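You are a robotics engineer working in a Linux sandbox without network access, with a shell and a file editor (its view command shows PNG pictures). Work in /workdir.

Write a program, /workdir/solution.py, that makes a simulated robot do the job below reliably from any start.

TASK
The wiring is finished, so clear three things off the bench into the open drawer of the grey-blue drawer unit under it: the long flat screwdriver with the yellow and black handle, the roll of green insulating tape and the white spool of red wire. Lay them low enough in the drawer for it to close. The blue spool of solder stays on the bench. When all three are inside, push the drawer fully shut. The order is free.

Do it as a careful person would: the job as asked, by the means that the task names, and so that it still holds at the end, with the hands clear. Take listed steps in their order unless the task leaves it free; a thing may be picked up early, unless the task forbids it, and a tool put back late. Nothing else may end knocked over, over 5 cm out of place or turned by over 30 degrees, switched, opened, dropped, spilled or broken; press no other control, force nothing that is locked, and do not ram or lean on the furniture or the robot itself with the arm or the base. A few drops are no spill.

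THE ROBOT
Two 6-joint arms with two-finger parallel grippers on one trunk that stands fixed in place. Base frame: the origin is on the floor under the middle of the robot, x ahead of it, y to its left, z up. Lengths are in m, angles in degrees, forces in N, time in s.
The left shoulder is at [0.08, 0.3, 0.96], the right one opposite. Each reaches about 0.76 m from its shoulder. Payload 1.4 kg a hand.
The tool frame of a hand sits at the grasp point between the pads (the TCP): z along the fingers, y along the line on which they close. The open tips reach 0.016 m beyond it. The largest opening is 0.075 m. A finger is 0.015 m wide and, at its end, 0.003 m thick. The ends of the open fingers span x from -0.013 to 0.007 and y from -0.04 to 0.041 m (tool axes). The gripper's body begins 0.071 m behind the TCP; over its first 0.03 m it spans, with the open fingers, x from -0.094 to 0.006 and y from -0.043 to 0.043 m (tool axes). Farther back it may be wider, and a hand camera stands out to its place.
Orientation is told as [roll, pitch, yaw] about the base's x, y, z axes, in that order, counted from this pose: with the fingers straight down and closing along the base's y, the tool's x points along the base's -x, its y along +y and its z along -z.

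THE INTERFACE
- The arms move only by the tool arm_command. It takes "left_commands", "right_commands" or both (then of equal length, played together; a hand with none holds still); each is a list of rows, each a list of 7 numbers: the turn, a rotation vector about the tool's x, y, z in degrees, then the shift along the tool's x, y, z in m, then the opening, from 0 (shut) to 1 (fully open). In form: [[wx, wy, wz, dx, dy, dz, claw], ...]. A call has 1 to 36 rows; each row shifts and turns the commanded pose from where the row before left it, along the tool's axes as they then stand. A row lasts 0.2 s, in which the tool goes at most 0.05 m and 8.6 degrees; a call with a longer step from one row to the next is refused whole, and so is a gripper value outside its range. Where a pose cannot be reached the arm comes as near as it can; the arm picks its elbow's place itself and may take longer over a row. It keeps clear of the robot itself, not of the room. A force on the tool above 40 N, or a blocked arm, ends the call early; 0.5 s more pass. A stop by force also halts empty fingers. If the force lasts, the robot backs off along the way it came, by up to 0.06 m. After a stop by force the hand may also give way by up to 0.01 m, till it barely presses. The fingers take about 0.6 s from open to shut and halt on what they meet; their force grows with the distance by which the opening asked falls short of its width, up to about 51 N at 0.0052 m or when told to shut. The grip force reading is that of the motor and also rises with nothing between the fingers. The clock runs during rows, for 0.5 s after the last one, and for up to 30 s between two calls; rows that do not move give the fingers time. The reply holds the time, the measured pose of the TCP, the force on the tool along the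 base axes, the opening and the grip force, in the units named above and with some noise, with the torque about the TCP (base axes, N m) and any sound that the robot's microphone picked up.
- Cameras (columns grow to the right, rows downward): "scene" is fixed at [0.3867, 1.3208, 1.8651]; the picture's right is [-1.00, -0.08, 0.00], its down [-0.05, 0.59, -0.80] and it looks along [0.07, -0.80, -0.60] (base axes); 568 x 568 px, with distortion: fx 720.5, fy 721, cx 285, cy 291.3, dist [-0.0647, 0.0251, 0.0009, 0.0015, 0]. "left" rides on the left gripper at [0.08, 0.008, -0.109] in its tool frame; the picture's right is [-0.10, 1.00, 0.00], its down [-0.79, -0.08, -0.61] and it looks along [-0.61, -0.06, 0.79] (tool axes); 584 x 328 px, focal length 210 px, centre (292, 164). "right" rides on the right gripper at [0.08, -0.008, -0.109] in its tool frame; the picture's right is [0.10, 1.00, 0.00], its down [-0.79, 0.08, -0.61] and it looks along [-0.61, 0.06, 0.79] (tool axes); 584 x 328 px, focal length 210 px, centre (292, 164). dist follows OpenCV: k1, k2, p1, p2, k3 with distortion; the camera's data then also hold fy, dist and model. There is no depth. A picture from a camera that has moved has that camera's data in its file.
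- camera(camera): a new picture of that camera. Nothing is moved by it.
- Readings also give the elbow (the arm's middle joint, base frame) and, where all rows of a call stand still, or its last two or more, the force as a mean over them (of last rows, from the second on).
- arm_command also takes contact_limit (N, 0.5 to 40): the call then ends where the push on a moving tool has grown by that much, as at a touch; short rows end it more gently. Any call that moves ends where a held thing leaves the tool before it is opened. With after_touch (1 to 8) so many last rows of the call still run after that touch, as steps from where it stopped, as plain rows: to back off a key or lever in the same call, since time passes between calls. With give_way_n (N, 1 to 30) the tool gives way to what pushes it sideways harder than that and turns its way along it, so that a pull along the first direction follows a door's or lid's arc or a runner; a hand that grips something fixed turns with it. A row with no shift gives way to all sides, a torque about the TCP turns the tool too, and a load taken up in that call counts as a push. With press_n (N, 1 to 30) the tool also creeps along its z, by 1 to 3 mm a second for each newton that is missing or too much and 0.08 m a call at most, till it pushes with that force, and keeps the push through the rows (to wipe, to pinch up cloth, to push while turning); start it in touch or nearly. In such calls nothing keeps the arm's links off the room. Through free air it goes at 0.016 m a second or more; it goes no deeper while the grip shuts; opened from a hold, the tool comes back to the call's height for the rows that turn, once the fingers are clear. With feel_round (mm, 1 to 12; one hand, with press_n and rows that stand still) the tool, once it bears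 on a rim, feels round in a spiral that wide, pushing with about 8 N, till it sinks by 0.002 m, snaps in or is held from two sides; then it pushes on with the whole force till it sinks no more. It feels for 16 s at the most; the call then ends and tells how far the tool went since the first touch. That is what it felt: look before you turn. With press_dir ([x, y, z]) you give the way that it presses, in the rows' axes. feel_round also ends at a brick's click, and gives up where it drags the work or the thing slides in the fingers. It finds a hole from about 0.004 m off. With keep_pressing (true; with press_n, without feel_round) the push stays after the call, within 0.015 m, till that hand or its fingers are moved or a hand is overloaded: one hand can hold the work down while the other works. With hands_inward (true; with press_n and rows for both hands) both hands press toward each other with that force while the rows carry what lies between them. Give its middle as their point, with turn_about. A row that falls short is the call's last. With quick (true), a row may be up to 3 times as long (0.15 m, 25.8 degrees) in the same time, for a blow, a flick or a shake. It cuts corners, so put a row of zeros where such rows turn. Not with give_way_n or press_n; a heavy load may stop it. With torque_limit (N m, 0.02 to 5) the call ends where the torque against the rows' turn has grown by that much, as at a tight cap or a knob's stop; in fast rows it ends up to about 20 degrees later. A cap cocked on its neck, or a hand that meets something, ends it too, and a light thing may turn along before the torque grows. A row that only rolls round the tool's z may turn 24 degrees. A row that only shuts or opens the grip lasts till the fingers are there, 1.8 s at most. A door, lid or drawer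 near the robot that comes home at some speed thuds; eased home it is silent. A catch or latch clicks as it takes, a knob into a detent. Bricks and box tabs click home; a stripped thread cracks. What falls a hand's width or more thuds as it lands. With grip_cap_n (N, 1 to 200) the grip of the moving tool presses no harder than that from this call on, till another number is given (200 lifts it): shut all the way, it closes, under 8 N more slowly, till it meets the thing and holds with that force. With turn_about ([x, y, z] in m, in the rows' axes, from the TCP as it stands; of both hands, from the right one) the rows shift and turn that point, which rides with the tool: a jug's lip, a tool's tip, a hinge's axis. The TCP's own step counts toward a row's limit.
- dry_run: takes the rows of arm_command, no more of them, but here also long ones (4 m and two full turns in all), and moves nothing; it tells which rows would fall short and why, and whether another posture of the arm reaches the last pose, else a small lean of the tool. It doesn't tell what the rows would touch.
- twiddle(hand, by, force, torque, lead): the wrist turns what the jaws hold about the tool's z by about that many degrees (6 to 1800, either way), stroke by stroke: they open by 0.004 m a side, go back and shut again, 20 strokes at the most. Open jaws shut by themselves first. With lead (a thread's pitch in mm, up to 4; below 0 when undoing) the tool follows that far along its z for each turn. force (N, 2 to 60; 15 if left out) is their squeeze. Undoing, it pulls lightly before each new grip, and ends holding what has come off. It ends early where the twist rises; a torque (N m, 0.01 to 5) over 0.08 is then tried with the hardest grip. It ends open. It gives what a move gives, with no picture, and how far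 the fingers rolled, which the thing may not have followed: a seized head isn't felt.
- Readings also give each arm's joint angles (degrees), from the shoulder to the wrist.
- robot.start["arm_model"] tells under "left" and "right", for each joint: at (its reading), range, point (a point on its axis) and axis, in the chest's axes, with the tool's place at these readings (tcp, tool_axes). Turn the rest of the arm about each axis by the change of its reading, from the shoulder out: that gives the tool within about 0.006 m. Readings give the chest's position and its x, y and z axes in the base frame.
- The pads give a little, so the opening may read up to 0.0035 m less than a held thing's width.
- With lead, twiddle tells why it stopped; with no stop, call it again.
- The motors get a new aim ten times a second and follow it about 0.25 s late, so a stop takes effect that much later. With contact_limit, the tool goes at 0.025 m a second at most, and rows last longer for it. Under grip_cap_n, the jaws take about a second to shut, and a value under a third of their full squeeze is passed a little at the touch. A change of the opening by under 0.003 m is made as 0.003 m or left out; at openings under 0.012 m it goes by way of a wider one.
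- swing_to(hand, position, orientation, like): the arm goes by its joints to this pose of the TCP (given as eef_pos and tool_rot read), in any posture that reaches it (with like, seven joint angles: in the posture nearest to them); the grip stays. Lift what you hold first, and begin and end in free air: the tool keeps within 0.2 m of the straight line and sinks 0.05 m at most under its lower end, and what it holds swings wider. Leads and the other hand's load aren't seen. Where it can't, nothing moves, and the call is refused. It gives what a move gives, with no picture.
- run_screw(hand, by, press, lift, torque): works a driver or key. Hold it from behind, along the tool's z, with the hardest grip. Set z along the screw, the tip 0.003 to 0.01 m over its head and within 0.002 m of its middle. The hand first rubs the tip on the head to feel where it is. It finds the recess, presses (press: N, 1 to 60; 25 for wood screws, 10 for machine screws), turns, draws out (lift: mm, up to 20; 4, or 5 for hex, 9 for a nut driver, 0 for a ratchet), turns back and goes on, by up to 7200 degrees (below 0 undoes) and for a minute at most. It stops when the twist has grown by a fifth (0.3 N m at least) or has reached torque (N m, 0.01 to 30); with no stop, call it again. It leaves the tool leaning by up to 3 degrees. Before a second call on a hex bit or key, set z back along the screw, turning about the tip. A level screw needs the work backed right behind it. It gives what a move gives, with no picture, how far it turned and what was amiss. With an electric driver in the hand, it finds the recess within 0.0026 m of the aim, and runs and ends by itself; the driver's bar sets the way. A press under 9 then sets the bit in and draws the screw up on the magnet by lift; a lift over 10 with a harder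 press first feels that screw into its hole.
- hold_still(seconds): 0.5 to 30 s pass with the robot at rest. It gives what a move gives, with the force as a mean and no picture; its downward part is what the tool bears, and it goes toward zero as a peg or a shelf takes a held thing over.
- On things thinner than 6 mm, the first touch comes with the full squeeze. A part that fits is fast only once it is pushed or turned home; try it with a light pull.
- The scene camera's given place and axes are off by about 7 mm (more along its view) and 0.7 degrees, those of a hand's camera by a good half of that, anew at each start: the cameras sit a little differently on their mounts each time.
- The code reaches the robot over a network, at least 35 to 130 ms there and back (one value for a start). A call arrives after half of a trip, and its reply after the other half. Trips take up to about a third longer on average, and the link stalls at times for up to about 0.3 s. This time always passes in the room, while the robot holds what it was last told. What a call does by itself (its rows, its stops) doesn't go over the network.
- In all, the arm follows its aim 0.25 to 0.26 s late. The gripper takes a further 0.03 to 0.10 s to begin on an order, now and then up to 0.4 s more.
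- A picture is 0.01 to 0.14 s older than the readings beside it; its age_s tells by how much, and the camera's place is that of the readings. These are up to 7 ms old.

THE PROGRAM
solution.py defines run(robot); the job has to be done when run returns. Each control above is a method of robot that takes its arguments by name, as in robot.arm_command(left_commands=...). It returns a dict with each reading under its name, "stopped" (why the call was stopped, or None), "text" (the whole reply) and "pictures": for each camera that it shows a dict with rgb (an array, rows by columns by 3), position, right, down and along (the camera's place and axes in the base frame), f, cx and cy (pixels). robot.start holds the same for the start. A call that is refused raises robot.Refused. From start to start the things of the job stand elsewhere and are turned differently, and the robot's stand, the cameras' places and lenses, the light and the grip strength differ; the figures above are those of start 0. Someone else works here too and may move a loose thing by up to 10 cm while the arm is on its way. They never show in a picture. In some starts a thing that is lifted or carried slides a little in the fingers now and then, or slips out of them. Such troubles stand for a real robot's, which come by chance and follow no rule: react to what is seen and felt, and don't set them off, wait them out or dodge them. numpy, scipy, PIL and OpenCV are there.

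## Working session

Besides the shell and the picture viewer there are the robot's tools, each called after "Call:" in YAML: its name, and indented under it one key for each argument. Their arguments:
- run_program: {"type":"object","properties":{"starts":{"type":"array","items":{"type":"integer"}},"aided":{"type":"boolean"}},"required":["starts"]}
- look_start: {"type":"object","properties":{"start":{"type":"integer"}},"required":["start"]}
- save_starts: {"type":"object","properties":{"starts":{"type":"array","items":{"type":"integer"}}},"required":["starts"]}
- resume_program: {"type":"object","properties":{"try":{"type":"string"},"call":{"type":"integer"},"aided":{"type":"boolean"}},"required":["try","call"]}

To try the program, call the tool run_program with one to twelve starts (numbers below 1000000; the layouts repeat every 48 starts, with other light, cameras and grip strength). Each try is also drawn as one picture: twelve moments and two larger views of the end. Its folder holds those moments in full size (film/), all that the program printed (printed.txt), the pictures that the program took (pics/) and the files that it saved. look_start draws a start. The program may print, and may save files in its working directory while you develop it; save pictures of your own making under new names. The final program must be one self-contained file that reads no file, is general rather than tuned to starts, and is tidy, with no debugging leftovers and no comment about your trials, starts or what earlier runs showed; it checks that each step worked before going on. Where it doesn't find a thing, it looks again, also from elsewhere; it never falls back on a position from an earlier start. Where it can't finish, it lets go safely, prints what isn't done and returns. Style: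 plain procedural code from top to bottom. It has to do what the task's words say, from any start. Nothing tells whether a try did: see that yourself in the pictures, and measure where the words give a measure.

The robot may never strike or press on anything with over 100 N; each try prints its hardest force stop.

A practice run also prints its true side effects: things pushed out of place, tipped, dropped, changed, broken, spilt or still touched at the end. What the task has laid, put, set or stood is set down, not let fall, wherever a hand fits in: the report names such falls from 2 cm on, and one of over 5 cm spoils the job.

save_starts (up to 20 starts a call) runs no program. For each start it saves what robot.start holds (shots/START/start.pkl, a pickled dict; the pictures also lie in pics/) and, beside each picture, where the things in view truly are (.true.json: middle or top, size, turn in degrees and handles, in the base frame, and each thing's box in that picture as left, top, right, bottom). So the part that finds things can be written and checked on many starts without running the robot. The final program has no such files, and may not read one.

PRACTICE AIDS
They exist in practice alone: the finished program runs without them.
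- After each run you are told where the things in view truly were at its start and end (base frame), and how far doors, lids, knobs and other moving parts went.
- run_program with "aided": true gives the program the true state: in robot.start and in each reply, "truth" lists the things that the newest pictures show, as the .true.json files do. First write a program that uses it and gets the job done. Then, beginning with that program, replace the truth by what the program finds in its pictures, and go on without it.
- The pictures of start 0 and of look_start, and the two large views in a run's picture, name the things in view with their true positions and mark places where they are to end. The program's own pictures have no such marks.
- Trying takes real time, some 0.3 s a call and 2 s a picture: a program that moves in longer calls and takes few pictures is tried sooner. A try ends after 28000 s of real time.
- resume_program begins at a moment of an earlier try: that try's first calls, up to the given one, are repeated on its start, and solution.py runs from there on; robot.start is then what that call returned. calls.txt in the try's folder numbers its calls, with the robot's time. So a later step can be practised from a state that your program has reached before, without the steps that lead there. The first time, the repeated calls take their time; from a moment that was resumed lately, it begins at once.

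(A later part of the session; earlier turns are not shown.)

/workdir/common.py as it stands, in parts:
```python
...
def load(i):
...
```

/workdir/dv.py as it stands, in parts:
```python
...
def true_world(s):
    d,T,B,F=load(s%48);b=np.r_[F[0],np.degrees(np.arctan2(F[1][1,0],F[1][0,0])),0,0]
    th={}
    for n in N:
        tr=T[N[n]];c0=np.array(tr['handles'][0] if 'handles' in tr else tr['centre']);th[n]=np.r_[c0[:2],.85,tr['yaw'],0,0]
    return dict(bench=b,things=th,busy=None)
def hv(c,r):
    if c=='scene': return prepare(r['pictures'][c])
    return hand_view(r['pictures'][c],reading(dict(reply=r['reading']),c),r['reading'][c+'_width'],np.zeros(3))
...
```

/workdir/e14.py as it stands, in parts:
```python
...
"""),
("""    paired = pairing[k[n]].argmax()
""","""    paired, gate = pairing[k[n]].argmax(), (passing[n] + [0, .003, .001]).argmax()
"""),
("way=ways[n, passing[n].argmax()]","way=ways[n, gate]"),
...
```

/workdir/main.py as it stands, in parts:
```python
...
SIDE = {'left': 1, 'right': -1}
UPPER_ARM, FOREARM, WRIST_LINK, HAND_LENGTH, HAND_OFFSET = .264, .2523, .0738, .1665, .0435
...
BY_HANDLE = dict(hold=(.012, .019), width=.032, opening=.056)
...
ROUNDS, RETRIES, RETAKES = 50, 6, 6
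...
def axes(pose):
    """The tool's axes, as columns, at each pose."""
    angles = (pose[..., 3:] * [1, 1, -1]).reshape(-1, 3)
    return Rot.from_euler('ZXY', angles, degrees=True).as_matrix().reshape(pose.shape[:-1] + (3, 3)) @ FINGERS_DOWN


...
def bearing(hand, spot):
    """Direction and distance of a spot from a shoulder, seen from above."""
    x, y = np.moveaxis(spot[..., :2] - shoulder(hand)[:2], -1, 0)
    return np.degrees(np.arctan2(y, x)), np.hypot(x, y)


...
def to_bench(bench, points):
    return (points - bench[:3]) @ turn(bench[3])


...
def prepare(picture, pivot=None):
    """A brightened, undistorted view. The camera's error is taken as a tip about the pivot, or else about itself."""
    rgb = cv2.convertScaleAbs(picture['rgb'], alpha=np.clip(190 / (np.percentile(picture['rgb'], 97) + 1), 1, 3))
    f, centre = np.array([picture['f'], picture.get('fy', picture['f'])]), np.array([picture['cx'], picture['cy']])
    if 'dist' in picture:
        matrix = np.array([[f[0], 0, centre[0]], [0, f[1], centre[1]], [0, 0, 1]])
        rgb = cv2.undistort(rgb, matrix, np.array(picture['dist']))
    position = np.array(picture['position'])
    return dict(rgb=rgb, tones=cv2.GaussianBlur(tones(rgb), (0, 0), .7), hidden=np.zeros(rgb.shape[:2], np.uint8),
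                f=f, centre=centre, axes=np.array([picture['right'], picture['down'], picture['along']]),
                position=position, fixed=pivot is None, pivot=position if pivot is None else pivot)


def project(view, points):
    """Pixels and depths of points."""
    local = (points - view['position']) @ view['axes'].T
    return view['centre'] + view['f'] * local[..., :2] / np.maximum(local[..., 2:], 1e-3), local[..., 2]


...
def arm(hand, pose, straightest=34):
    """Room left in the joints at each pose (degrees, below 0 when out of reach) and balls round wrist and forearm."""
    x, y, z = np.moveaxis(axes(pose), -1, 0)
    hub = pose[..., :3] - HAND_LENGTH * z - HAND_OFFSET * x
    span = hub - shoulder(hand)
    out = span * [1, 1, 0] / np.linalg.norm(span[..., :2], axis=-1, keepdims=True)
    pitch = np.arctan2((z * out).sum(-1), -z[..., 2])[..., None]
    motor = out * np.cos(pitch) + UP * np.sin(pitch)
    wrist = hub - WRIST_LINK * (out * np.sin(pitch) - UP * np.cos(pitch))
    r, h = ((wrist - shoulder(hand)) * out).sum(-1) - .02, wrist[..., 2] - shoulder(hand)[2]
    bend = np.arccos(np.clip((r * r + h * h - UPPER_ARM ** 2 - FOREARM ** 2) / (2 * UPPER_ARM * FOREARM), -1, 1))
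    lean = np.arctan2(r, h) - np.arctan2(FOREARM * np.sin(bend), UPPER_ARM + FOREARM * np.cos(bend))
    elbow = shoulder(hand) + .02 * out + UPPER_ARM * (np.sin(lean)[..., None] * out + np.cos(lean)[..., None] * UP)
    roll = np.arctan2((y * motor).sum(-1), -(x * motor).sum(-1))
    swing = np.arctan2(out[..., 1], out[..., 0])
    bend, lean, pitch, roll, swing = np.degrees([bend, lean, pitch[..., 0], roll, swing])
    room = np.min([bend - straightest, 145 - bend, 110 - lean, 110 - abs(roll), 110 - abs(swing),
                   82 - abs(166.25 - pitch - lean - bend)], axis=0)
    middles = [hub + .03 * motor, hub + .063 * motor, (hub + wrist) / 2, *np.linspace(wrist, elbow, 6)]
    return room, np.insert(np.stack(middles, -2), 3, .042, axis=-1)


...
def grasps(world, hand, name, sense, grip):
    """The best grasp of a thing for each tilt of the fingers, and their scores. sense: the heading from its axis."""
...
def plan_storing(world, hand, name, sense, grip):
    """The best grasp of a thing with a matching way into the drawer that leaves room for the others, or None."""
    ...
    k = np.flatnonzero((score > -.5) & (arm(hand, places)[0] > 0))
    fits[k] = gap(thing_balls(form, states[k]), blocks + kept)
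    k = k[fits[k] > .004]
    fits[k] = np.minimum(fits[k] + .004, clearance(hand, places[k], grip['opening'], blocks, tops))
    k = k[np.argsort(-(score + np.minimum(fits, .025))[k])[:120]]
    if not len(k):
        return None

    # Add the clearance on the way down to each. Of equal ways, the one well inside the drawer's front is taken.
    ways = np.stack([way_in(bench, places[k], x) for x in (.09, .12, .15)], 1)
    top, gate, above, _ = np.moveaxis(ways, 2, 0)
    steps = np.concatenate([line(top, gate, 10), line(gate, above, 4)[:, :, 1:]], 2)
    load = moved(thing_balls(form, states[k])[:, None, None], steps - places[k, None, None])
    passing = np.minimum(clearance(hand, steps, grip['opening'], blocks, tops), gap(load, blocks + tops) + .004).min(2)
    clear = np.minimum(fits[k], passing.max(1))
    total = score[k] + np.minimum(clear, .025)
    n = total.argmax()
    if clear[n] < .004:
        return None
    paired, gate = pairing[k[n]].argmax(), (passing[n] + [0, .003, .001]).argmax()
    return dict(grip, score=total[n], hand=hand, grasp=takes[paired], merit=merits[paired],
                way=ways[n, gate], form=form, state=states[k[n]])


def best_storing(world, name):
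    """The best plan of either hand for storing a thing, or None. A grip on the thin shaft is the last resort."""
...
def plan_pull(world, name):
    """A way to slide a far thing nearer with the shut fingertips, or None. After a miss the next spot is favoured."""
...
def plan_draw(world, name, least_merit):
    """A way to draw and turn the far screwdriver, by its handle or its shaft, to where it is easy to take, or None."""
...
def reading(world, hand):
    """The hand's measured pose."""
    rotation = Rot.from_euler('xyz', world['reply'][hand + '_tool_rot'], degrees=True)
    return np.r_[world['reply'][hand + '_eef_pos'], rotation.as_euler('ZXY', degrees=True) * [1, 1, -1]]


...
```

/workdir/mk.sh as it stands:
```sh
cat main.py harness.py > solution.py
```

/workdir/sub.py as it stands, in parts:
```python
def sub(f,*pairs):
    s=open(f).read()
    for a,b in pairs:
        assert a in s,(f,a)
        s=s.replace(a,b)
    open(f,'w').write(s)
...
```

View /workdir/pics/a.jpg

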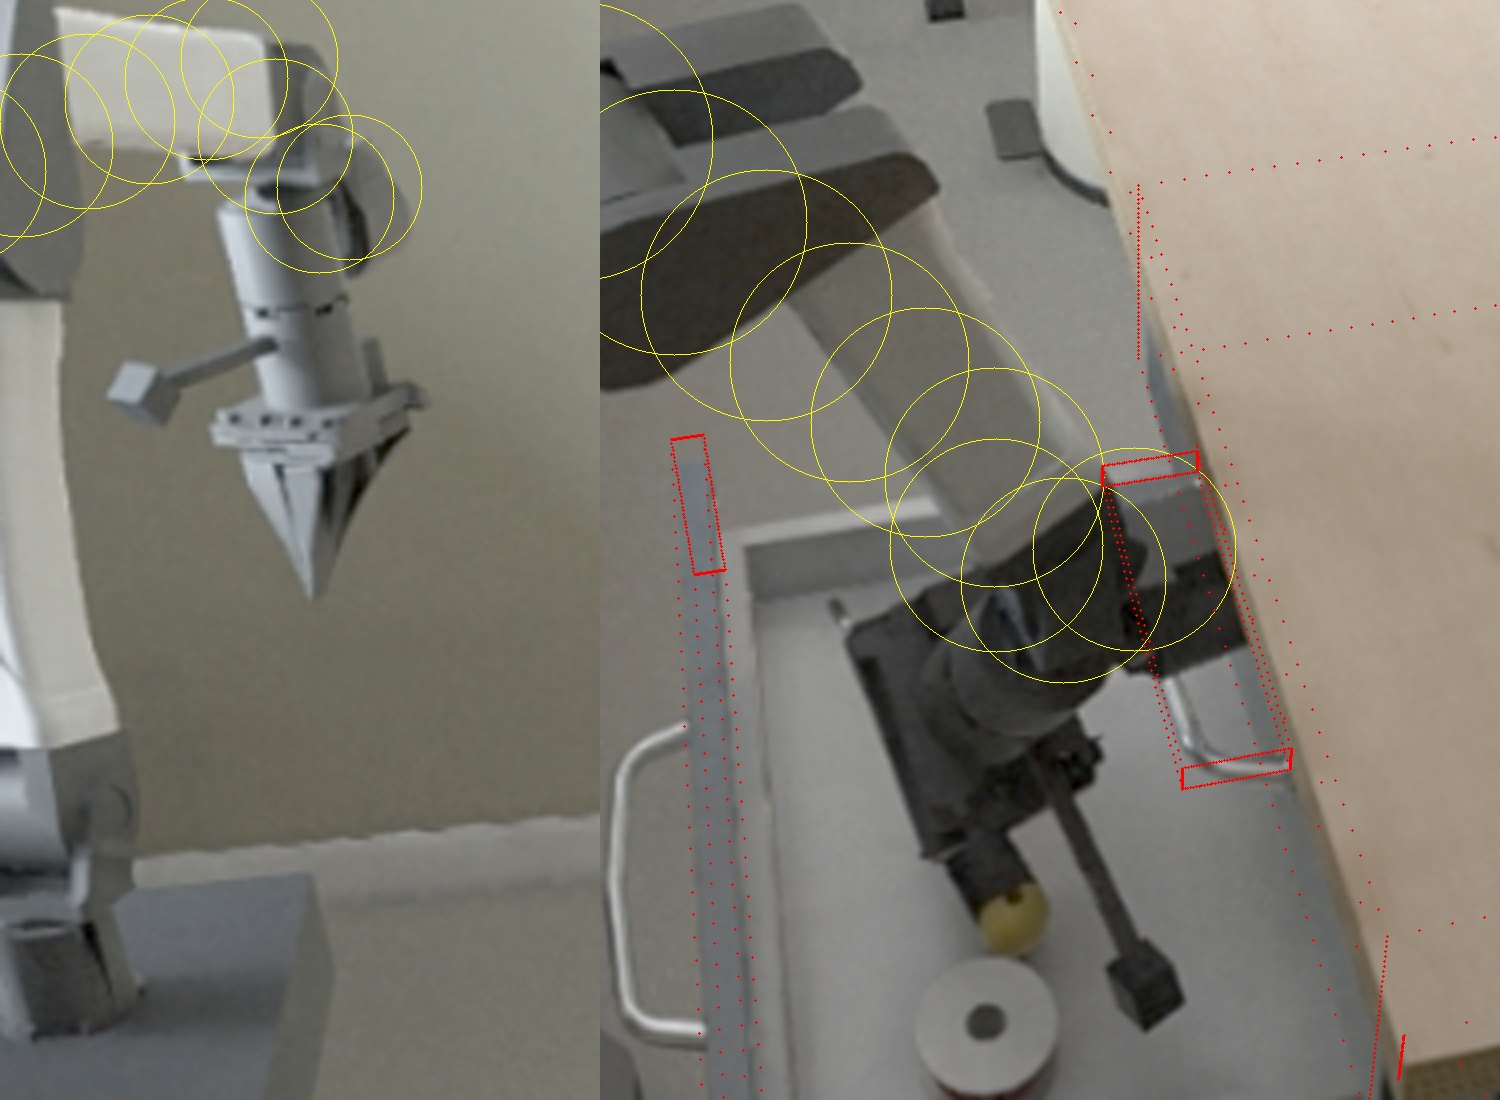

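```bash
cd /workdir && cat > t61.py <<'E'
from dv import *
import sys
tiles=[]
for s in range(48):
    d,T,B,F=load(s)
    v=prepare(d['pictures']['scene'])
    for h in SIDE:
        p=reading(dict(reply=d),h)
        room,b=arm(h,p)
        x,y,z=axes(p).T
        hub=p[:3]-HAND_LENGTH*z-HAND_OFFSET*x
        px,dd=project(v,hub[None])
        if not (50<px[0,0]<518 and 45<px[0,1]<500): continue
        along=(hub-v['position']);along/=np.linalg.norm(along)
        tiles.append((abs(along[0])+.3*dd[0]/v['f'][0]*500,s,h,v,b,hub,p))
tiles.sort(key=lambda t:t[0])
out=[]
for _,s,h,v,b,hub,p in tiles[:6]:
    px,dd=project(v,hub[None]);K=5
    a=v['rgb'].astype(float);a=(255*(a/255)**.55).astype('uint8')
    im=cv2.resize(a[:,:,::-1],None,fx=K,fy=K,interpolation=cv2.INTER_CUBIC)
    q,d=project(v,b[:3,:3])
    for u,e,r in zip(q,d,b[:,3]): cv2.circle(im,tuple(int(x) for x in (u+.5)*K),int(r*v['f'][0]/e*K),(0,255,255),1)
    for t in np.arange(0,.131,.01):
        u=project(v,(hub+[t,0,0])[None])[0][0];cv2.circle(im,tuple(int(x) for x in (u+.5)*K),2,(0,0,255) if round(t*100)%5 else (0,255,0),-1)
    u=project(v,p[None,:3])[0][0];cv2.circle(im,tuple(int(x) for x in (u+.5)*K),3,(255,0,255),-1)
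    c=((project(v,(hub+[.02,0,-.03])[None])[0][0])*K).astype(int)
    im=cv2.copyMakeBorder(im,400,400,400,400,0)
    t=im[c[1]+400-300:c[1]+400+340,c[0]+400-270:c[0]+400+270].copy()
    cv2.putText(t,f'{s} {h}',(5,20),0,.7,(0,255,0),2);out.append(t)
cv2.imwrite('pics/a.jpg',np.vstack([np.hstack(out[:3]),np.hstack(out[3:])]))
E
python t61.py
```

```text
(no output)
```

View /workdir/pics/a.jpg

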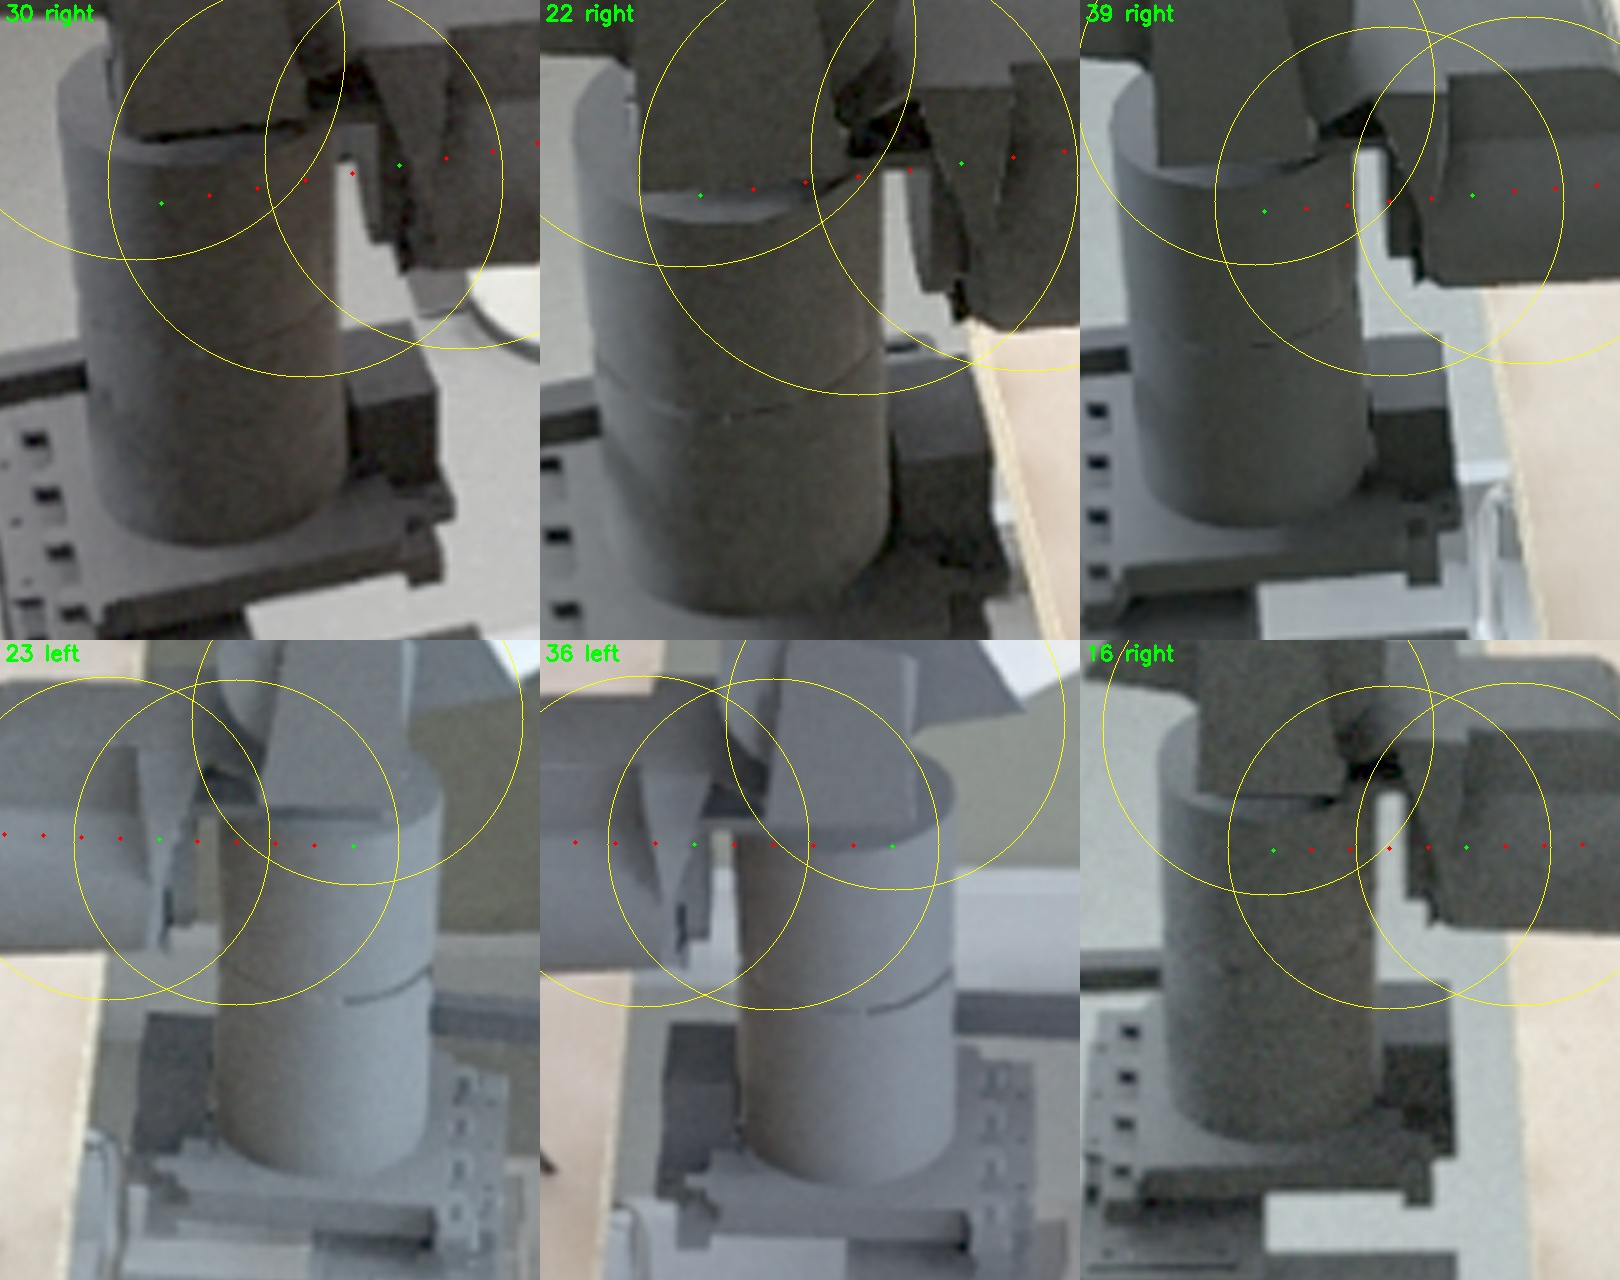

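```bash
cd /workdir && sed -i 's/px,dd=project(v,hub\[None\]);K=5/px,dd=project(v,hub[None]);K=2.5/; s/hub+\[.02,0,-.03\]/hub+[.05,0,0]/; s/c\[1\]+400-300:c\[1\]+400+340,c\[0\]+400-270:c\[0\]+400+270/c[1]+400-200:c[1]+400+160,c[0]+400-240:c[0]+400+240/' t61.py && python t61.py
```

```text
(no output)
```

View /workdir/pics/a.jpg

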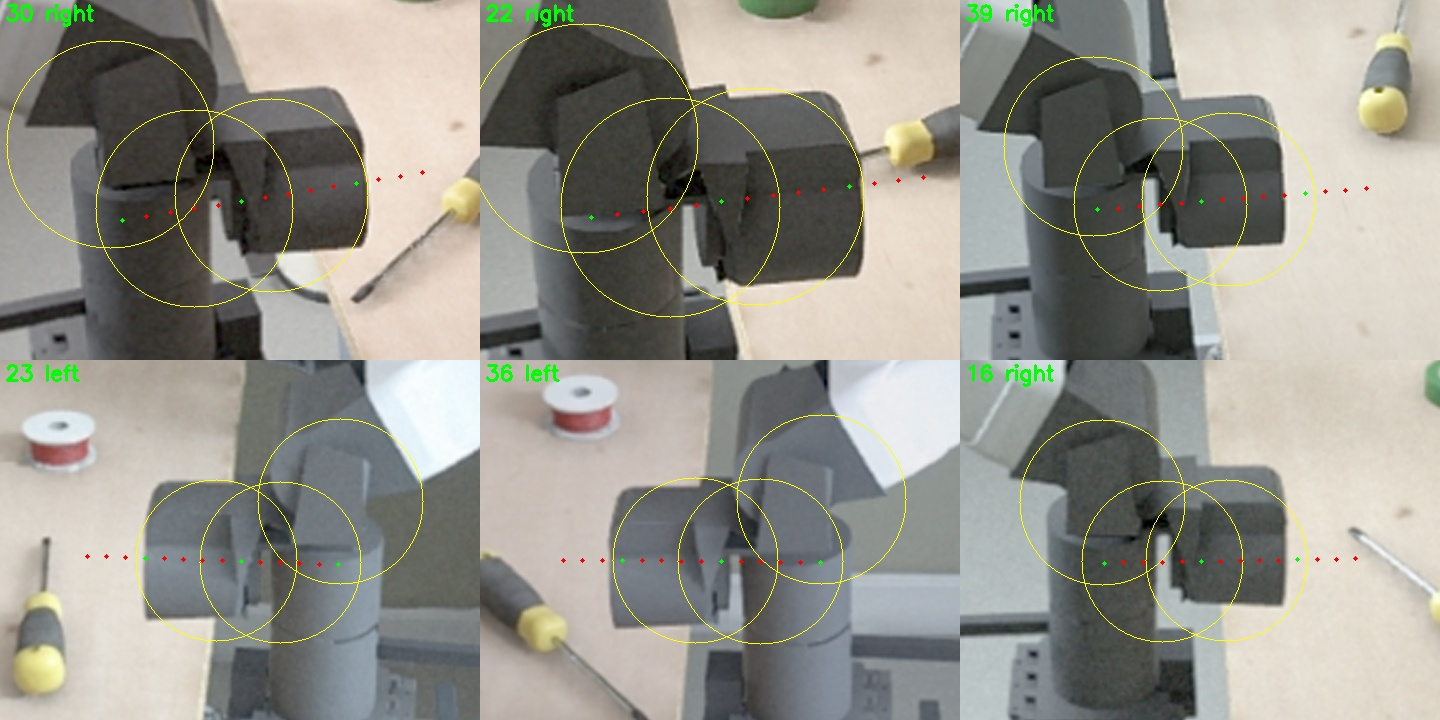

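```bash
cd /workdir && sed -n 395,436p runs/040_start167/trace.txt | cut -c1-260; cat harness.py; cat mc2.py
```

```text
  #191 t355.4 r move [0.604 -0.092 0.875 -12 15 30] off [-6, -1, 7] [0, 0, 0] F[-7, -3, 1] w56.3 g0 elb58
  #192 picture 54 right
  see screwdriver ([0.592 -0.089 0.855 348 1 1],0.791) err [-4, 9, 5] 3 tilt22
  #193 t356.4 r move [0.606 -0.089 0.867 -12 15 30] off [-7, -3, 14] [0, 0, 0] F[-10, -4, 3] w56.3 g0 elb58
  #194 picture 55 right
  see screwdriver ([0.591 -0.089 0.854 348 0 0],0.780) err [-5, 9, 4] 3 tilt22
  #195 t358.6 r move [0.606 -0.089 0.867 -12 15 30] off [-3, 0, 13] [1, 0, 1] F[-2, -2, 3] w31.8 g31 elb58
-> True
store screwdriver {hold:(0.012,0.019) width:0.032 opening:0.056 score:0.025 hand:right grasp:[0.605 -0.102 0.869 -11 15 30] merit:0.016 way:<(4, 6)> form:screwdriver state:[0.443 -0.135 0.503 110 0 -0]}
  #196 t360.6 r move [0.587 -0.093 0.947 -11 15 31] off [-7, -1, -21] [0, -2, -2] F[-1, -1, -2] w31.8 g31 elb54
  #197 t365.3 r move [0.398 -0.127 0.925 110 0 30] off [-4, -2, -2] [0, 0, -1] F[-2, -1, -2] w31.0 g34 elb90
  #198 t368.5 r move [0.398 -0.127 0.615 110 0 30] off [-4, -2, 0] [0, 0, -1] F[-5, 0, 3] w31.0 g35 elb103
  #199 t370.4 r move [0.440 -0.127 0.563 110 0 30] off [-3, -2, 0] [0, 0, -1] F[-5, -1, 3] w31.0 g34 elb84
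  set_down right 0.032 [0.440 -0.127 0.522 110 0 30] [0.000 -0.020 0.000 0 0 0]
    #200 t371.4 r move [0.440 -0.127 0.554 110 0 30] off [-4, -2, 0] [0, 0, -1] F[-3, 0, 3] w31.0 g34 elb82
    #201 t372.2 r move [0.440 -0.127 0.549 110 0 30] off [-5, -2, 0] [0, 0, -1] F[-5, -1, 5] w31.0 g35 elb81
    #202 t373.0 r move [0.440 -0.127 0.544 110 0 30] off [-5, -3, 0] [0, 0, -1] F[-7, -1, 6] w31.0 g34 elb81
    #203 >> ['the right forearm leant on something, up to 6 N']
    #203 t373.8 r move [0.440 -0.127 0.539 110 0 30] off [-4, -3, 0] [0, 0, -1] F[-6, -1, 5] w31.0 g34 elb80
    #204 >> ['the right forearm leant on something, up to 12 N']
    #204 t374.6 r move [0.440 -0.127 0.534 110 0 30] off [-5, -3, 4] [0, 0, -1] F[-9, -3, 8] w31.0 g35 elb80
    #205 >> ['the right forearm leant on something, up to 22 N', 'stopped in row 1 (right hand): the arm was blocked; the commanded pose is now the measured one']
    #205 t375.7 r move [0.433 -0.130 0.533 110 1 29] off [0, 0, 0] [0, 0, 0] F[4, 2, -4] w31.0 g34 elb78 STOPPED
    #206 t376.6 r move [0.433 -0.130 0.540 110 1 29] off [-6, -2, -7] [0, 1, 0] F[4, -1, -6] w31.0 g34 elb80
    #207 t377.6 r move [0.433 -0.130 0.540 110 1 29] off [-6, -2, -6] [0, 1, 0] F[2, 1, -3] w46.0 g0 elb80
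    #208 t379.4 r move [0.436 -0.137 0.594 110 1 29] off [-1, -1, -3] [0, 0, 0] F[3, 1, -4] w46.0 g0 elb87
  -> None
  #209 picture 56 right
  #210 t380.7 r move [0.398 -0.127 0.615 110 0 30] off [-3, -4, -1] [0, 0, 0] F[3, 0, -4] w46.0 g0 elb102
  #211 picture 57 right
  see screwdriver ([0.436 -0.137 0.498 111 4 2],0.805) err [5, 9, -5] 3 tilt22
  see screwdriver ([0.439 -0.135 0.503 111 4 2],0.893) err [8, 11, 0] 3 tilt22
-> None
shut_drawer {left:1 right:-1}
  plan_push  -> {score:0.035 hand:right start:[0.284 -0.260 0.557 90 -0 15] first:[0.319 -0.260 0.557 90 -0 15] last:[0.558 -0.263 0.550 90 -55 30]} (0.5s)
  #212 >> ['the right forearm leant on something, up to 13 N']
  #212 t384.4 r move [0.398 -0.127 0.925 110 0 30] off [-4, -5, -4] [0, 0, 0] F[0, -1, -3] w46.0 g0 elb90
  #213 t386.3 r move [0.284 -0.260 0.925 90 0 15] off [2, -1, 1] [0, 0, 1] F[5, 0, 0] w0.0 g34 elb124
  #214 t389.6 r move [0.284 -0.260 0.557 90 -0 15] off [5, 2, 3] [0, -1, 1] F[0, 1, 4] w0.0 g34 elb134
  #215 t390.4 r move [0.279 -0.262 0.554 90 0 15] off [5, 3, 2] [0, -1, 1] F[1, 0, 3] w0.0 g34 elb134
  #216 t392.0 r move [0.319 -0.260 0.557 90 -0 15] off [-15, 1, -2] [0, 2, 1] F[-3, 2, 1] w0.0 g34 elb128
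  #217 t393.4 r move [0.350 -0.260 0.556 90 -8 17] off [-39, 0, -1] [-1, 8, 1] F[-3, 2, 6] w0.0 g34 elb128


# ---------------- development harness
import pickle, time, traceback
_L=[];_T=[];_depth=[0];_W=[None];_truth={}
_N={'tape':'insulating tape','spool':'spool of red wire','screwdriver':'flat screwdriver'}
def _f(x):
    if isinstance(x,np.ndarray):
        if x.shape==(6,): return '['+' '.join(f'{v:.3f}' for v in x[:3])+' '+' '.join(f'{v:.0f}' for v in x[3:])+']'
        return str(x.round(3).tolist()) if x.size<7 else f'<{x.shape}>'
    if isinstance(x,dict): return '' if 'aim' in x else 'view' if 'tones' in x else '{'+' '.join(f'{k}:{_f(v)}' for k,v in x.items())+'}'
    if isinstance(x,(float,np.floating)): return f'{x:.3f}'
    if isinstance(x,(list,tuple)): return '('+','.join(_f(v) for v in x[:5])+')'
    return '' if isinstance(x,_Proxy) else str(x)
def _log(s): _T.append('  '*_depth[0]+s)
class _Proxy:
    def __init__(s,r): s._r=r;s.start=r.start;s.Refused=r.Refused;s.n=0
    def __getattr__(s,name):
        def call(**kw):
            r=getattr(s._r,name)(**kw);s.n+=1
            for t in r.get('truth') or []: _truth[t['name']]=t
            if name=='camera':
                c=kw['camera'];_L.append((f'{len(_L)} {_stack[-1]}',c,dict(pictures=r['pictures'],truth=r.get('truth') or [],reading={k:v for k,v in _W[0]['reply'].items() if k not in('pictures','text')})));_log(f'#{s.n} picture {len(_L)-1} {c}')
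            elif name!='dry_run':
                h=kw.get('hand') or ('left' if 'left_commands' in kw else 'right');s.last=(h,r)
                extra=[l for l in r['text'].split('\n') if not l.startswith(('time_s','left_','right_','chest')) and 'joints allow' not in l and 'stops so far' not in l]
                if extra: _log(f'#{s.n} >> {extra}')
            return r
        return call
_stack=['run']
def _wrap(name,quiet=False):
    g=globals()[name]
    def w(*a,**k):
        for x in a:
            if isinstance(x,dict) and 'aim' in x: _W[0]=x
        if not quiet: _log(f'{name} '+' '.join(filter(None,map(_f,a))));_depth[0]+=1;_stack.append(name+' '+' '.join(x for x in a if isinstance(x,str)))
        t=time.process_time()
        try: r=g(*a,**k)
        finally:
            if not quiet: _depth[0]-=1;_stack.pop()
        if name in('move','set_fingers'):
            W,h=a[1],a[2];rp=W['reply'];d=reading(W,h)-W['aim'][h]
            _log(f"#{a[0].n} t{rp['time_s']} {h[0]} {name[:4]} {_f(W['aim'][h])} off {(d[:3]*1000).round().astype(int).tolist()} {d[3:].round().astype(int).tolist()} F{np.round(rp[h+'_force']).astype(int).tolist()} w{rp[h+'_width']*1000:.1f} g{rp[h+'_grasp_force']:.0f} elb{rp[h+'_joint angles'][3]:.0f}"+('' if r in(True,None) else ' STOPPED'))
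        elif name=='locate':
            tr=_truth.get(_N[thing(a[1])]);e=''
            if tr and r[0] is not None:
                c=np.array(tr['handles'][0] if 'handles' in tr else tr['centre']);c[2]=.85 if tr['centre'][2]>.7 else .503;e=f" err {((r[0][:3]-c)*1000).round().astype(int).tolist()}"+(f" {wrap(r[0][3]-tr['yaw']):.0f}" if 'handles' in tr else '')+(f" tilt{tr['tilt']}" if tr['tilt'] else '')
            if r[1]>.3: _log(f'see {a[1]} {_f(r)}{e}')
        elif quiet: _log(f'{name} '+' '.join(x for x in a if isinstance(x,str))+f' -> {_f(r)} ({time.process_time()-t:.1f}s)')
        else: _log(f'-> {_f(r)}')
        return r
    globals()[name]=w
for _n in ('move','locate','best_storing','plan_pull','plan_draw','plan_push'): _wrap(_n,True)
for _n in ('survey','take','store','pull_nearer','shut_drawer','park','search','inspect','draw_nearer','set_down','lay_again'):
    if _n in globals(): _wrap(_n)
_run=run
def run(robot):
    try: _run(_Proxy(robot))
    except Exception: _log(traceback.format_exc());print(traceback.format_exc()[-600:])
    finally:
        if _W[0]: _log('bench '+_f(_W[0].get('bench'))+' mount '+_f(_W[0]['mount']))
        open('trace.txt','w').write('\n'.join(_T)+'\n');pickle.dump(_L,open('log.pkl','wb'))
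# screwdriver grasp statistics
src=open('mc.py').read().replace('exec(open("dv.py").read())','import sys;exec(open("dv.py").read().replace("main.py",sys.argv[3]))')
src=src.replace("w['laid'].add(n);","w['laid'].add(n);PL.append((n,p['score'],*to_bench(w['bench'],p['state'][:3])[:2]));BK.append((s,p['grasp'][4],p['grasp'][5],p['way'][3][4],sum(x in('Psc','Wh','Ws') for x in o),' '.join(o))) if n=='screwdriver' else 0;").replace("o.append('W')","o.append('Wh' if p['width']>.02 else 'Ws')")
BK=[];PL=[]
exec(src)
from collections import Counter
print('bank',sorted(Counter(abs(b[1]) for b in BK).items()));print('place bank',sorted(Counter(abs(b[3]) for b in BK).items()));print('moves',sorted(Counter(b[4] for b in BK).items()))
for b in BK:
    if abs(b[1])>20: print(b)
for n in FORMS:
    a=np.array([p[1:] for p in PL if p[0]==n])*1000;print(n,'score',np.percentile(a[:,0],[0,10,50]).round(),'Y',sorted(Counter(a[:,2].round().astype(int).tolist()).items()))
```

```bash
cd /workdir && cp main.py main_v4.py && cat sub.py mc.py && python - <<'E'
from sub import *
sub('main.py',("""    middles = [hub + .03 * motor, hub + .063 * motor, (hub + wrist) / 2, *np.linspace(wrist, elbow, 6)]
    return room, np.insert(np.stack(middles, -2), 3, .042, axis=-1)
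""","""    middles = [hub + .072 * motor, hub + .03 * motor, (hub + wrist) / 2, *np.linspace(wrist, elbow, 6)]
    balls = np.insert(np.stack(middles, -2), 3, .042, axis=-1)
    balls[..., 0, 3] = .05  # The wrist's motor juts out, and its end is flat.
    return room, balls
"""))
E
(time OMP_NUM_THREADS=1 python mc2.py 0 150 main.py > m0.txt) 2>&1 | grep real & OMP_NUM_THREADS=1 python mc2.py 0 150 main_v4.py > m1.txt; wait; tail -22 m0.txt | cut -c1-260; echo ======; tail -22 m1.txt | cut -c1-260
```

```text
def sub(f,*pairs):
    s=open(f).read()
    for a,b in pairs:
        assert a in s,(f,a)
        s=s.replace(a,b)
    open(f,'w').write(s)
def between(f,a,b,new):
    s=open(f).read();i=s.index(a);j=s.index(b,i+1) if b else len(s)
    open(f,'w').write(s[:i]+new+s[j:])
# whole-job planning with the real loop and mocked, noisy actions
exec(open("dv.py").read())
import sys
rng=np.random.default_rng(int(sys.argv[1]));o=[];nudge={}
def disturb(w,n):
    if nudge.pop(n,0):
        for _ in range(50):
            a=rng.uniform(0,360);st=w['things'][n]+level_step(a,rng.uniform(.04,.10))+[0,0,0,rng.uniform(-20,20),0,0]
            B=thing_balls(n,st);x=to_bench(w['bench'],B[:,:3]);c=to_bench(w['bench'],st[:3])
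            if gap(B,obstacles(w,n)[0])>.005 and c[0]>.285 and c[1]>-.29 and min(bearing(h,st)[1] for h in SIDE)<.77: w['things'][n]=st;o.append('moved');return True
def take(r,w,n,p):
    w['busy']=p['hand'];return not disturb(w,n)
def store(r,w,n,p):
    w['things'][n]=p['state']+rng.normal(0,1,6)*[.006,.006,0,3,0,0];w['laid'].add(n);o.append(f"S{n[:2]}{p['score']*1000:.0f}")
def pull_nearer(r,w,n,p):
    w['busy']=p['hand']
    if disturb(w,n): return
    x=p['last']-p['first']
    if n=='screwdriver': x=x*min(.5,.04/np.linalg.norm(x))
    w['things'][n]=w['things'][n]+x*rng.uniform(.8,1)+rng.normal(0,1,6)*[.005,.005,0,4,0,0];o.append('P'+n[:2])
def draw_nearer(r,w,n,p):
    if take(r,w,n,p): w['things'][n]=(p['state'] if 'state' in p else w['things'][n]+p['shift'])+rng.normal(0,1,6)*[.005,.005,0,4,0,0];o.append('W')
t0=time.time();cnt=0
for s in itertools.cycle(range(int(sys.argv[1])%2,48,2)):
    if time.time()-t0>float(sys.argv[2]): break
    w=true_world(s);w.update(aim={h:resting(h) for h in SIDE},laid=set(),impasses=0,pulls=Counter(),misses=Counter());o=[];cnt+=1
    w['bench']=w['bench']+rng.normal(0,1,6)*[.008,.008,0,1,0,0]
    for n in FORMS: w['things'][n]=w['things'][n]+rng.normal(0,1,6)*[.006,.006,0,2,0,0]
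    nudge={list(FORMS)[rng.integers(3)]:1}
    inspect=lambda *a:True
    for _ in range(20):
        names=[n for n in w['things'] if n not in w['laid']]
        if not names or w['impasses']: break
        clear_one(None,w,names)
    ok=not names and plan_push(w,SIDE)
    if not ok or len(o)>9 or any(x[0]=='S' and int(x[3:])<12 for x in o): print(s,'ok' if ok else 'STUCK '+str(names),' '.join(o),flush=True)
    if not ok: pickle.dump(w,open(f'stuck_{sys.argv[1]}_{cnt}.pkl','wb'))
print(cnt,'jobs')
real	2m35.383s
15 jobs
bank [(np.float64(0.0), 2), (np.float64(10.0), 4), (np.float64(15.0), 6), (np.float64(20.0), 3)]
place bank [(np.float64(10.0), 7), (np.float64(20.0), 6), (np.float64(30.0), 2)]
moves [(0, 5), (1, 8), (2, 1), (4, 1)]
tape score [24. 33. 38.] Y [(100, 15)]
spool score [33. 33. 36.] Y [(-100, 15)]
screwdriver score [14. 22. 28.] Y [(-20, 7), (20, 8)]
======
15 jobs
bank [(np.float64(0.0), 2), (np.float64(5.0), 1), (np.float64(10.0), 4), (np.float64(15.0), 5), (np.float64(20.0), 3)]
place bank [(np.float64(0.0), 1), (np.float64(10.0), 8), (np.float64(20.0), 5), (np.float64(30.0), 1)]
moves [(0, 5), (1, 8), (2, 1), (4, 1)]
tape score [26. 35. 42.] Y [(100, 15)]
spool score [35. 35. 38.] Y [(-100, 15)]
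screwdriver score [15. 21. 28.] Y [(-20, 6), (0, 1), (20, 8)]
```

```bash
cd /workdir && OMP_NUM_THREADS=1 python mc2.py 2 520 main.py > m0.txt & cd /workdir && OMP_NUM_THREADS=1 python mc2.py 3 520 main.py > m1.txt; wait; tail -22 m0.txt | cut -c1-260; echo ======; tail -22 m1.txt | cut -c1-260
```

```text
18 ok Sta37 moved Psp Ssp34 Psc Psc Psc Psc Psc Ssc16
32 ok moved Pta Sta31 Psp Ssp33 Psc Psc Psc Wh Ssc18
49 jobs
bank [(np.float64(0.0), 5), (np.float64(5.0), 4), (np.float64(10.0), 10), (np.float64(15.0), 21), (np.float64(20.0), 9)]
place bank [(np.float64(0.0), 3), (np.float64(10.0), 15), (np.float64(20.0), 18), (np.float64(30.0), 13)]
moves [(0, 27), (1, 9), (2, 3), (3, 5), (4, 4), (5, 1)]
tape score [24. 33. 38.] Y [(100, 49)]
spool score [17. 29. 34.] Y [(-100, 46), (-80, 3)]
screwdriver score [15. 18. 27.] Y [(-100, 3), (-40, 1), (-20, 15), (0, 7), (20, 22), (40, 1)]
======
23 STUCK ['screwdriver'] Sta35 moved Psp Ssp35 Wh Psc Psc Psc
33 ok Sta37 moved Psp Ssp35 Psc Wh Wh Psc Wh Ssc29
50 jobs
bank [(np.float64(0.0), 6), (np.float64(5.0), 7), (np.float64(10.0), 8), (np.float64(15.0), 24), (np.float64(20.0), 2), (np.float64(25.0), 2)]
place bank [(np.float64(0.0), 2), (np.float64(10.0), 11), (np.float64(20.0), 25), (np.float64(30.0), 11)]
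moves [(0, 27), (1, 12), (2, 4), (3, 3), (4, 2), (5, 1)]
(9, np.float64(-25.0), np.float64(35.0), np.float64(20.0), 4, 'Ssp39 Sta36 moved Psc Psc Psc Psc')
(31, np.float64(-25.0), np.float64(30.0), np.float64(10.0), 4, 'moved Sta36 Ssp35 Psc Psc Psc Psc')
tape score [20. 31. 36.] Y [(80, 2), (100, 46), (120, 2)]
spool score [22. 26. 34.] Y [(-100, 46), (-80, 4)]
screwdriver score [12. 21. 29.] Y [(-100, 4), (-20, 15), (0, 2), (20, 26), (100, 2)]
```

```bash
cd /workdir && ls stuck_* && cat > t62.py <<'E'
from dv import *
import sys
w=pickle.load(open(sys.argv[1],'rb'))
print('bench',w['bench'].round(3))
for n,s in w['things'].items(): print(n,s.round(3),to_bench(w['bench'],s[:3]).round(3),[round(bearing(h,s)[1],3) for h in SIDE])
print('true',true_world(23)['things'], true_world(23)['bench'])
n='screwdriver'
for h in SIDE:
    for sense in (0,180):
        t,m=grasps(w,h,n,sense,BY_HANDLE);print(h,sense,[(tuple(a[3:].round()),round(b*1000)) for a,b in zip(t.tolist() and t,m)])
        p=plan_storing(w,h,n,sense,BY_HANDLE);print('   plan',p and (p['score'],p['way'][3].round(3)))
print(plan_draw(w,n,-1),plan_pull(w,n))
E
python t62.py $(ls -t stuck_* | head -1)
```

```text
stuck_3_12.pkl
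bench [ 0.284 -0.118  0.    -1.332  0.     0.   ]
tape [ 4.3200e-01 -1.8000e-02  5.0300e-01 -9.0959e+01  0.0000e+00  0.0000e+00] [0.145 0.103 0.503] [np.float64(0.489), np.float64(0.467)]
spool [ 0.447 -0.224  0.503 85.808  0.    -0.   ] [ 0.165 -0.103  0.503] [np.float64(0.652), np.float64(0.395)]
screwdriver [  0.597   0.116   0.85  -48.394   0.      0.   ] [0.308 0.241 0.85 ] [np.float64(0.568), np.float64(0.679)]
true {'tape': array([  0.653,   0.223,   0.85 , 100.   ,   0.   ,   0.   ]), 'spool': array([   0.664,   -0.234,    0.85 , -100.   ,    0.   ,    0.   ]), 'screwdriver': array([  0.632,   0.083,   0.85 , -82.   ,   0.   ,   0.   ])} [ 0.275 -0.12   0.     0.     0.     0.   ]
left 0 [((np.float64(-48.0), np.float64(35.0), np.float64(15.0)), -20), ((np.float64(-48.0), np.float64(25.0), np.float64(20.0)), -1), ((np.float64(-48.0), np.float64(15.0), np.float64(25.0)), 12), ((np.float64(-48.0), np.float64(15.0), np.float64(30.0)), 17), ((np.float64(-48.0), np.float64(10.0), np.float64(35.0)), 18), ((np.float64(-48.0), np.float64(0.0), np.float64(40.0)), 18), ((np.float64(-48.0), np.float64(0.0), np.float64(45.0)), 16)]
   plan None
left 180 []
   plan None
right 0 []
   plan None
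right 180 []
   plan None
None None
```

```bash
cd /workdir && cat > t63.py <<'E'
from dv import *
import sys
w=pickle.load(open(sys.argv[1],'rb'))
n='screwdriver'
for f in ('main_v4.py','main.py'):
    src=open(f).read().replace("""    n = total.argmax()
    if clear[n] < .004:""","""    n = total.argmax()
    for m in np.argsort(-clear)[:5]: print('   ',options[k[m]].round(3),'fits',fits[k[m]].round(4),'pass',passing[m].round(4),'score',score[k[m]].round(4), 'chosen' if m==n else '')
    print('   chosen',options[k[n]].round(3),clear[n],total[n])
    if clear[n] < .004:""")
    exec(src)
    print(f);p=plan_storing(w,'left',n,0,BY_HANDLE);print(p and p['score'])
E
python t63.py stuck_3_12.pkl
```

```text
main_v4.py
    [ 2.1e-01  6.0e-02 -8.0e+01  3.0e+01  2.5e+01] fits 0.004 pass [0.0039 0.0039 0.0039] score 0.0116 
    [ 1.8e-01  2.0e-02 -7.0e+01  3.0e+01  3.5e+01] fits 0.0037 pass [0.0196 0.0204 0.0204] score 0.0167 chosen
    [ 1.5e-01  2.0e-02 -1.1e+02  2.0e+01  3.0e+01] fits 0.0036 pass [0.0063 0.0154 0.016 ] score 0.0161 
    [ 1.8e-01  4.0e-02 -1.2e+02  2.0e+01  2.5e+01] fits 0.0034 pass [0.0015 0.0102 0.0192] score 0.0121 
    [ 1.8e-01  2.0e-02 -7.0e+01  2.0e+01  3.5e+01] fits 0.0031 pass [0.0202 0.0204 0.0204] score 0.0172 
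   chosen [ 1.8e-01  2.0e-02 -7.0e+01  3.0e+01  3.5e+01] 0.003692392259836197 0.020407980531435367
None
main.py
    [ 2.1e-01  6.0e-02 -8.0e+01  3.0e+01  2.5e+01] fits 0.004 pass [0.0039 0.0039 0.0039] score 0.0116 
    [ 1.8e-01  2.0e-02 -7.0e+01  3.0e+01  3.5e+01] fits 0.0037 pass [0.0196 0.0204 0.0204] score 0.0167 chosen
    [ 1.5e-01  2.0e-02 -1.1e+02  2.0e+01  3.0e+01] fits 0.0036 pass [0.0063 0.0154 0.016 ] score 0.0161 
    [ 1.8e-01  4.0e-02 -1.2e+02  2.0e+01  2.5e+01] fits 0.0034 pass [0.0015 0.0102 0.0192] score 0.0121 
    [ 1.8e-01  2.0e-02 -7.0e+01  2.0e+01  3.5e+01] fits 0.0031 pass [0.0202 0.0204 0.0204] score 0.0172 
   chosen [ 1.8e-01  2.0e-02 -7.0e+01  3.0e+01  3.5e+01] 0.003692392259836197 0.020407980531435367
None
```

```bash
cd /workdir && python - <<'E'
from sub import *
sub('main.py',("""    # Add the clearance on the way down to each. Of equal ways, the one well inside the drawer's front is taken.
""","""    # Add the clearance on the way down to each. Less of it is asked for after each impasse.
"""),("""    total = score[k] + np.minimum(clear, .025)
    n = total.argmax()
    if clear[n] < .004:
        return None
""","""    total = np.where(clear > .004 - .001 * world['impasses'], score[k] + np.minimum(clear, .025), -1)
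    n = total.argmax()
    if total[n] == -1:
        return None
"""))
sub('mc.py',("or w['impasses']: break","or w['impasses']>=RETRIES: break"),("range(20)","range(30)"))
E
grep -n "return dict(bench" dv.py; sed -i "s/return dict(bench=b,things=th,busy=None)/return dict(bench=b,things=th,busy=None,impasses=0)/" dv.py
python - <<'E'
import os;os.chdir('/workdir')
exec(open('dv.py').read())
w=pickle.load(open('stuck_3_12.pkl','rb'))
for i in range(3):
    w['impasses']=i;p=best_storing(w,'screwdriver');print(i,p and (p['score'],p['way'].round(3)))
E
```

```text
25:    return dict(bench=b,things=th,busy=None)
0 None
1 (np.float64(0.020407980531435367), array([[  0.405,  -0.108,   0.925, -70.   ,  30.   ,  35.   ],
       [  0.405,  -0.108,   0.615, -70.   ,  30.   ,  35.   ],
       [  0.468,  -0.11 ,   0.563, -70.   ,  30.   ,  35.   ],
       [  0.468,  -0.11 ,   0.522, -70.   ,  30.   ,  35.   ]]))
2 (np.float64(0.020407980531435367), array([[  0.405,  -0.108,   0.925, -70.   ,  30.   ,  35.   ],
       [  0.405,  -0.108,   0.615, -70.   ,  30.   ,  35.   ],
       [  0.468,  -0.11 ,   0.563, -70.   ,  30.   ,  35.   ],
       [  0.468,  -0.11 ,   0.522, -70.   ,  30.   ,  35.   ]]))
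```

```bash
cd /workdir && python - <<'E'
from sub import *
sub('main.py',("""    paired, gate = pairing[k[n]].argmax(), (passing[n] + [0, .003, .001]).argmax()
""","""    paired = pairing[k[n]].argmax()
    gate = (passing[n] + [0, .003, .001]).argmax()  # Of equal ways, the one well inside the drawer's front is taken.
"""))
E
awk 'length>120' main.py; sh mk.sh; cat summ.py; python - <<'E'
import os;os.chdir('/workdir')
exec(open('dv.py').read())
from collections import defaultdict
g=defaultdict(list)
for s in range(48): g[tuple(true_world(s)['bench'][[0,1,3]].round(3).tolist())].append(s)
for k in sorted(g): print(k,g[k])
E
```

```text
from dv import *
import sys,re
for run in sorted(glob.glob('runs/'+sys.argv[1]+'_*'),key=lambda r:int(r.split('start')[1])):
    s=int(run.split('start')[1]);w=true_world(s);o=[];notes=[];cur='';ws=[]
    for l in open(run+'/trace.txt'):
        m=re.match(r'(lay_again|draw_nearer|take|pull_nearer|search|inspect|store|shut_drawer) ?(\w*)',l)
        if m: cur=m[1];o.append({'lay_again':'L','draw_nearer':'W','take':'T','pull_nearer':'P','search':'?','inspect':'I','store':'S','shut_drawer':'D'}[cur]+m[2][:2]);ws=[]
        if o and l.startswith('-> False'): o[-1]+='x'
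        if '>>' in l and 'click' not in l: notes.append((o or ['-'])[-1]+' '+l.strip()[:125])
        if o and 'click' in l: o[-1]+='c'
        m=re.search(r' w([\d.]+) g(\d+)',l)
        if m and cur=='store' and int(m[2])>10:
            ws.append(float(m[1]))
            if abs(ws[-1]-ws[0])>1.5 and '~' not in o[-1]: o[-1]+=f'~{ws[0]}>{ws[-1]}'
        if 'Error' in l: notes.append(l)
    T={}
    for t,c,r in getlog(run[5:]):
        if 'shut' not in t: T.update({x['name']:x for x in r['truth']})
    e=[]
    for n in N:
        if N[n] in T:
            x=T[N[n]];c=np.array(x['handles'][0] if 'handles' in x else x['centre']);st=np.r_[c[:2],.503,x['yaw'],0,0]
            B=thing_balls(n,st);B[4:,3]=np.minimum(B[4:,3],.004 if n[1]=="c" else 1);g=gap(B,obstacles(dict(bench=w["bench"],things={}))[0])
            e.append(f"{n[:2]} z{x['centre'][2]*1000:.0f} gap{g*1000:.0f}")
    bl=[l for l in open(run+'/trace.txt') if l.startswith('bench')]
    if bl and '[' in bl[0][:8]:
        b=np.array(bl[0].split('[')[1].split(']')[0].split(),float);d=(b-w['bench'])
        e.append(f"bench {d[0]*1000:.0f},{d[1]*1000:.0f},{d[3]:.0f}")
    print(s,' '.join(o),'|',', '.join(e))
    for n in notes[:6]: print('     ',n)
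(0.225, -0.12, 0.0) [9, 27, 34, 38]
(0.225, -0.07, 0.0) [3, 14, 17, 26, 46]
(0.225, -0.02, 0.0) [37, 45]
(0.275, -0.12, 0.0) [16, 23, 28]
(0.275, -0.07, 0.0) [2, 5, 7, 8, 10, 12, 18, 20, 22, 24, 31, 33, 35, 40, 43]
(0.275, -0.02, 0.0) [0, 11, 13, 19, 25, 29, 36, 39]
(0.275, 0.03, 0.0) [47]
(0.279, 0.11, 45.0) [6]
(0.279, 0.18, 45.0) [42]
(0.286, 0.18, -45.0) [15]
(0.315, 0.145, 45.0) [1]
(0.325, -0.12, 0.0) [30]
(0.325, -0.07, 0.0) [21, 32, 41, 44]
(0.325, -0.02, 0.0) [4]
```

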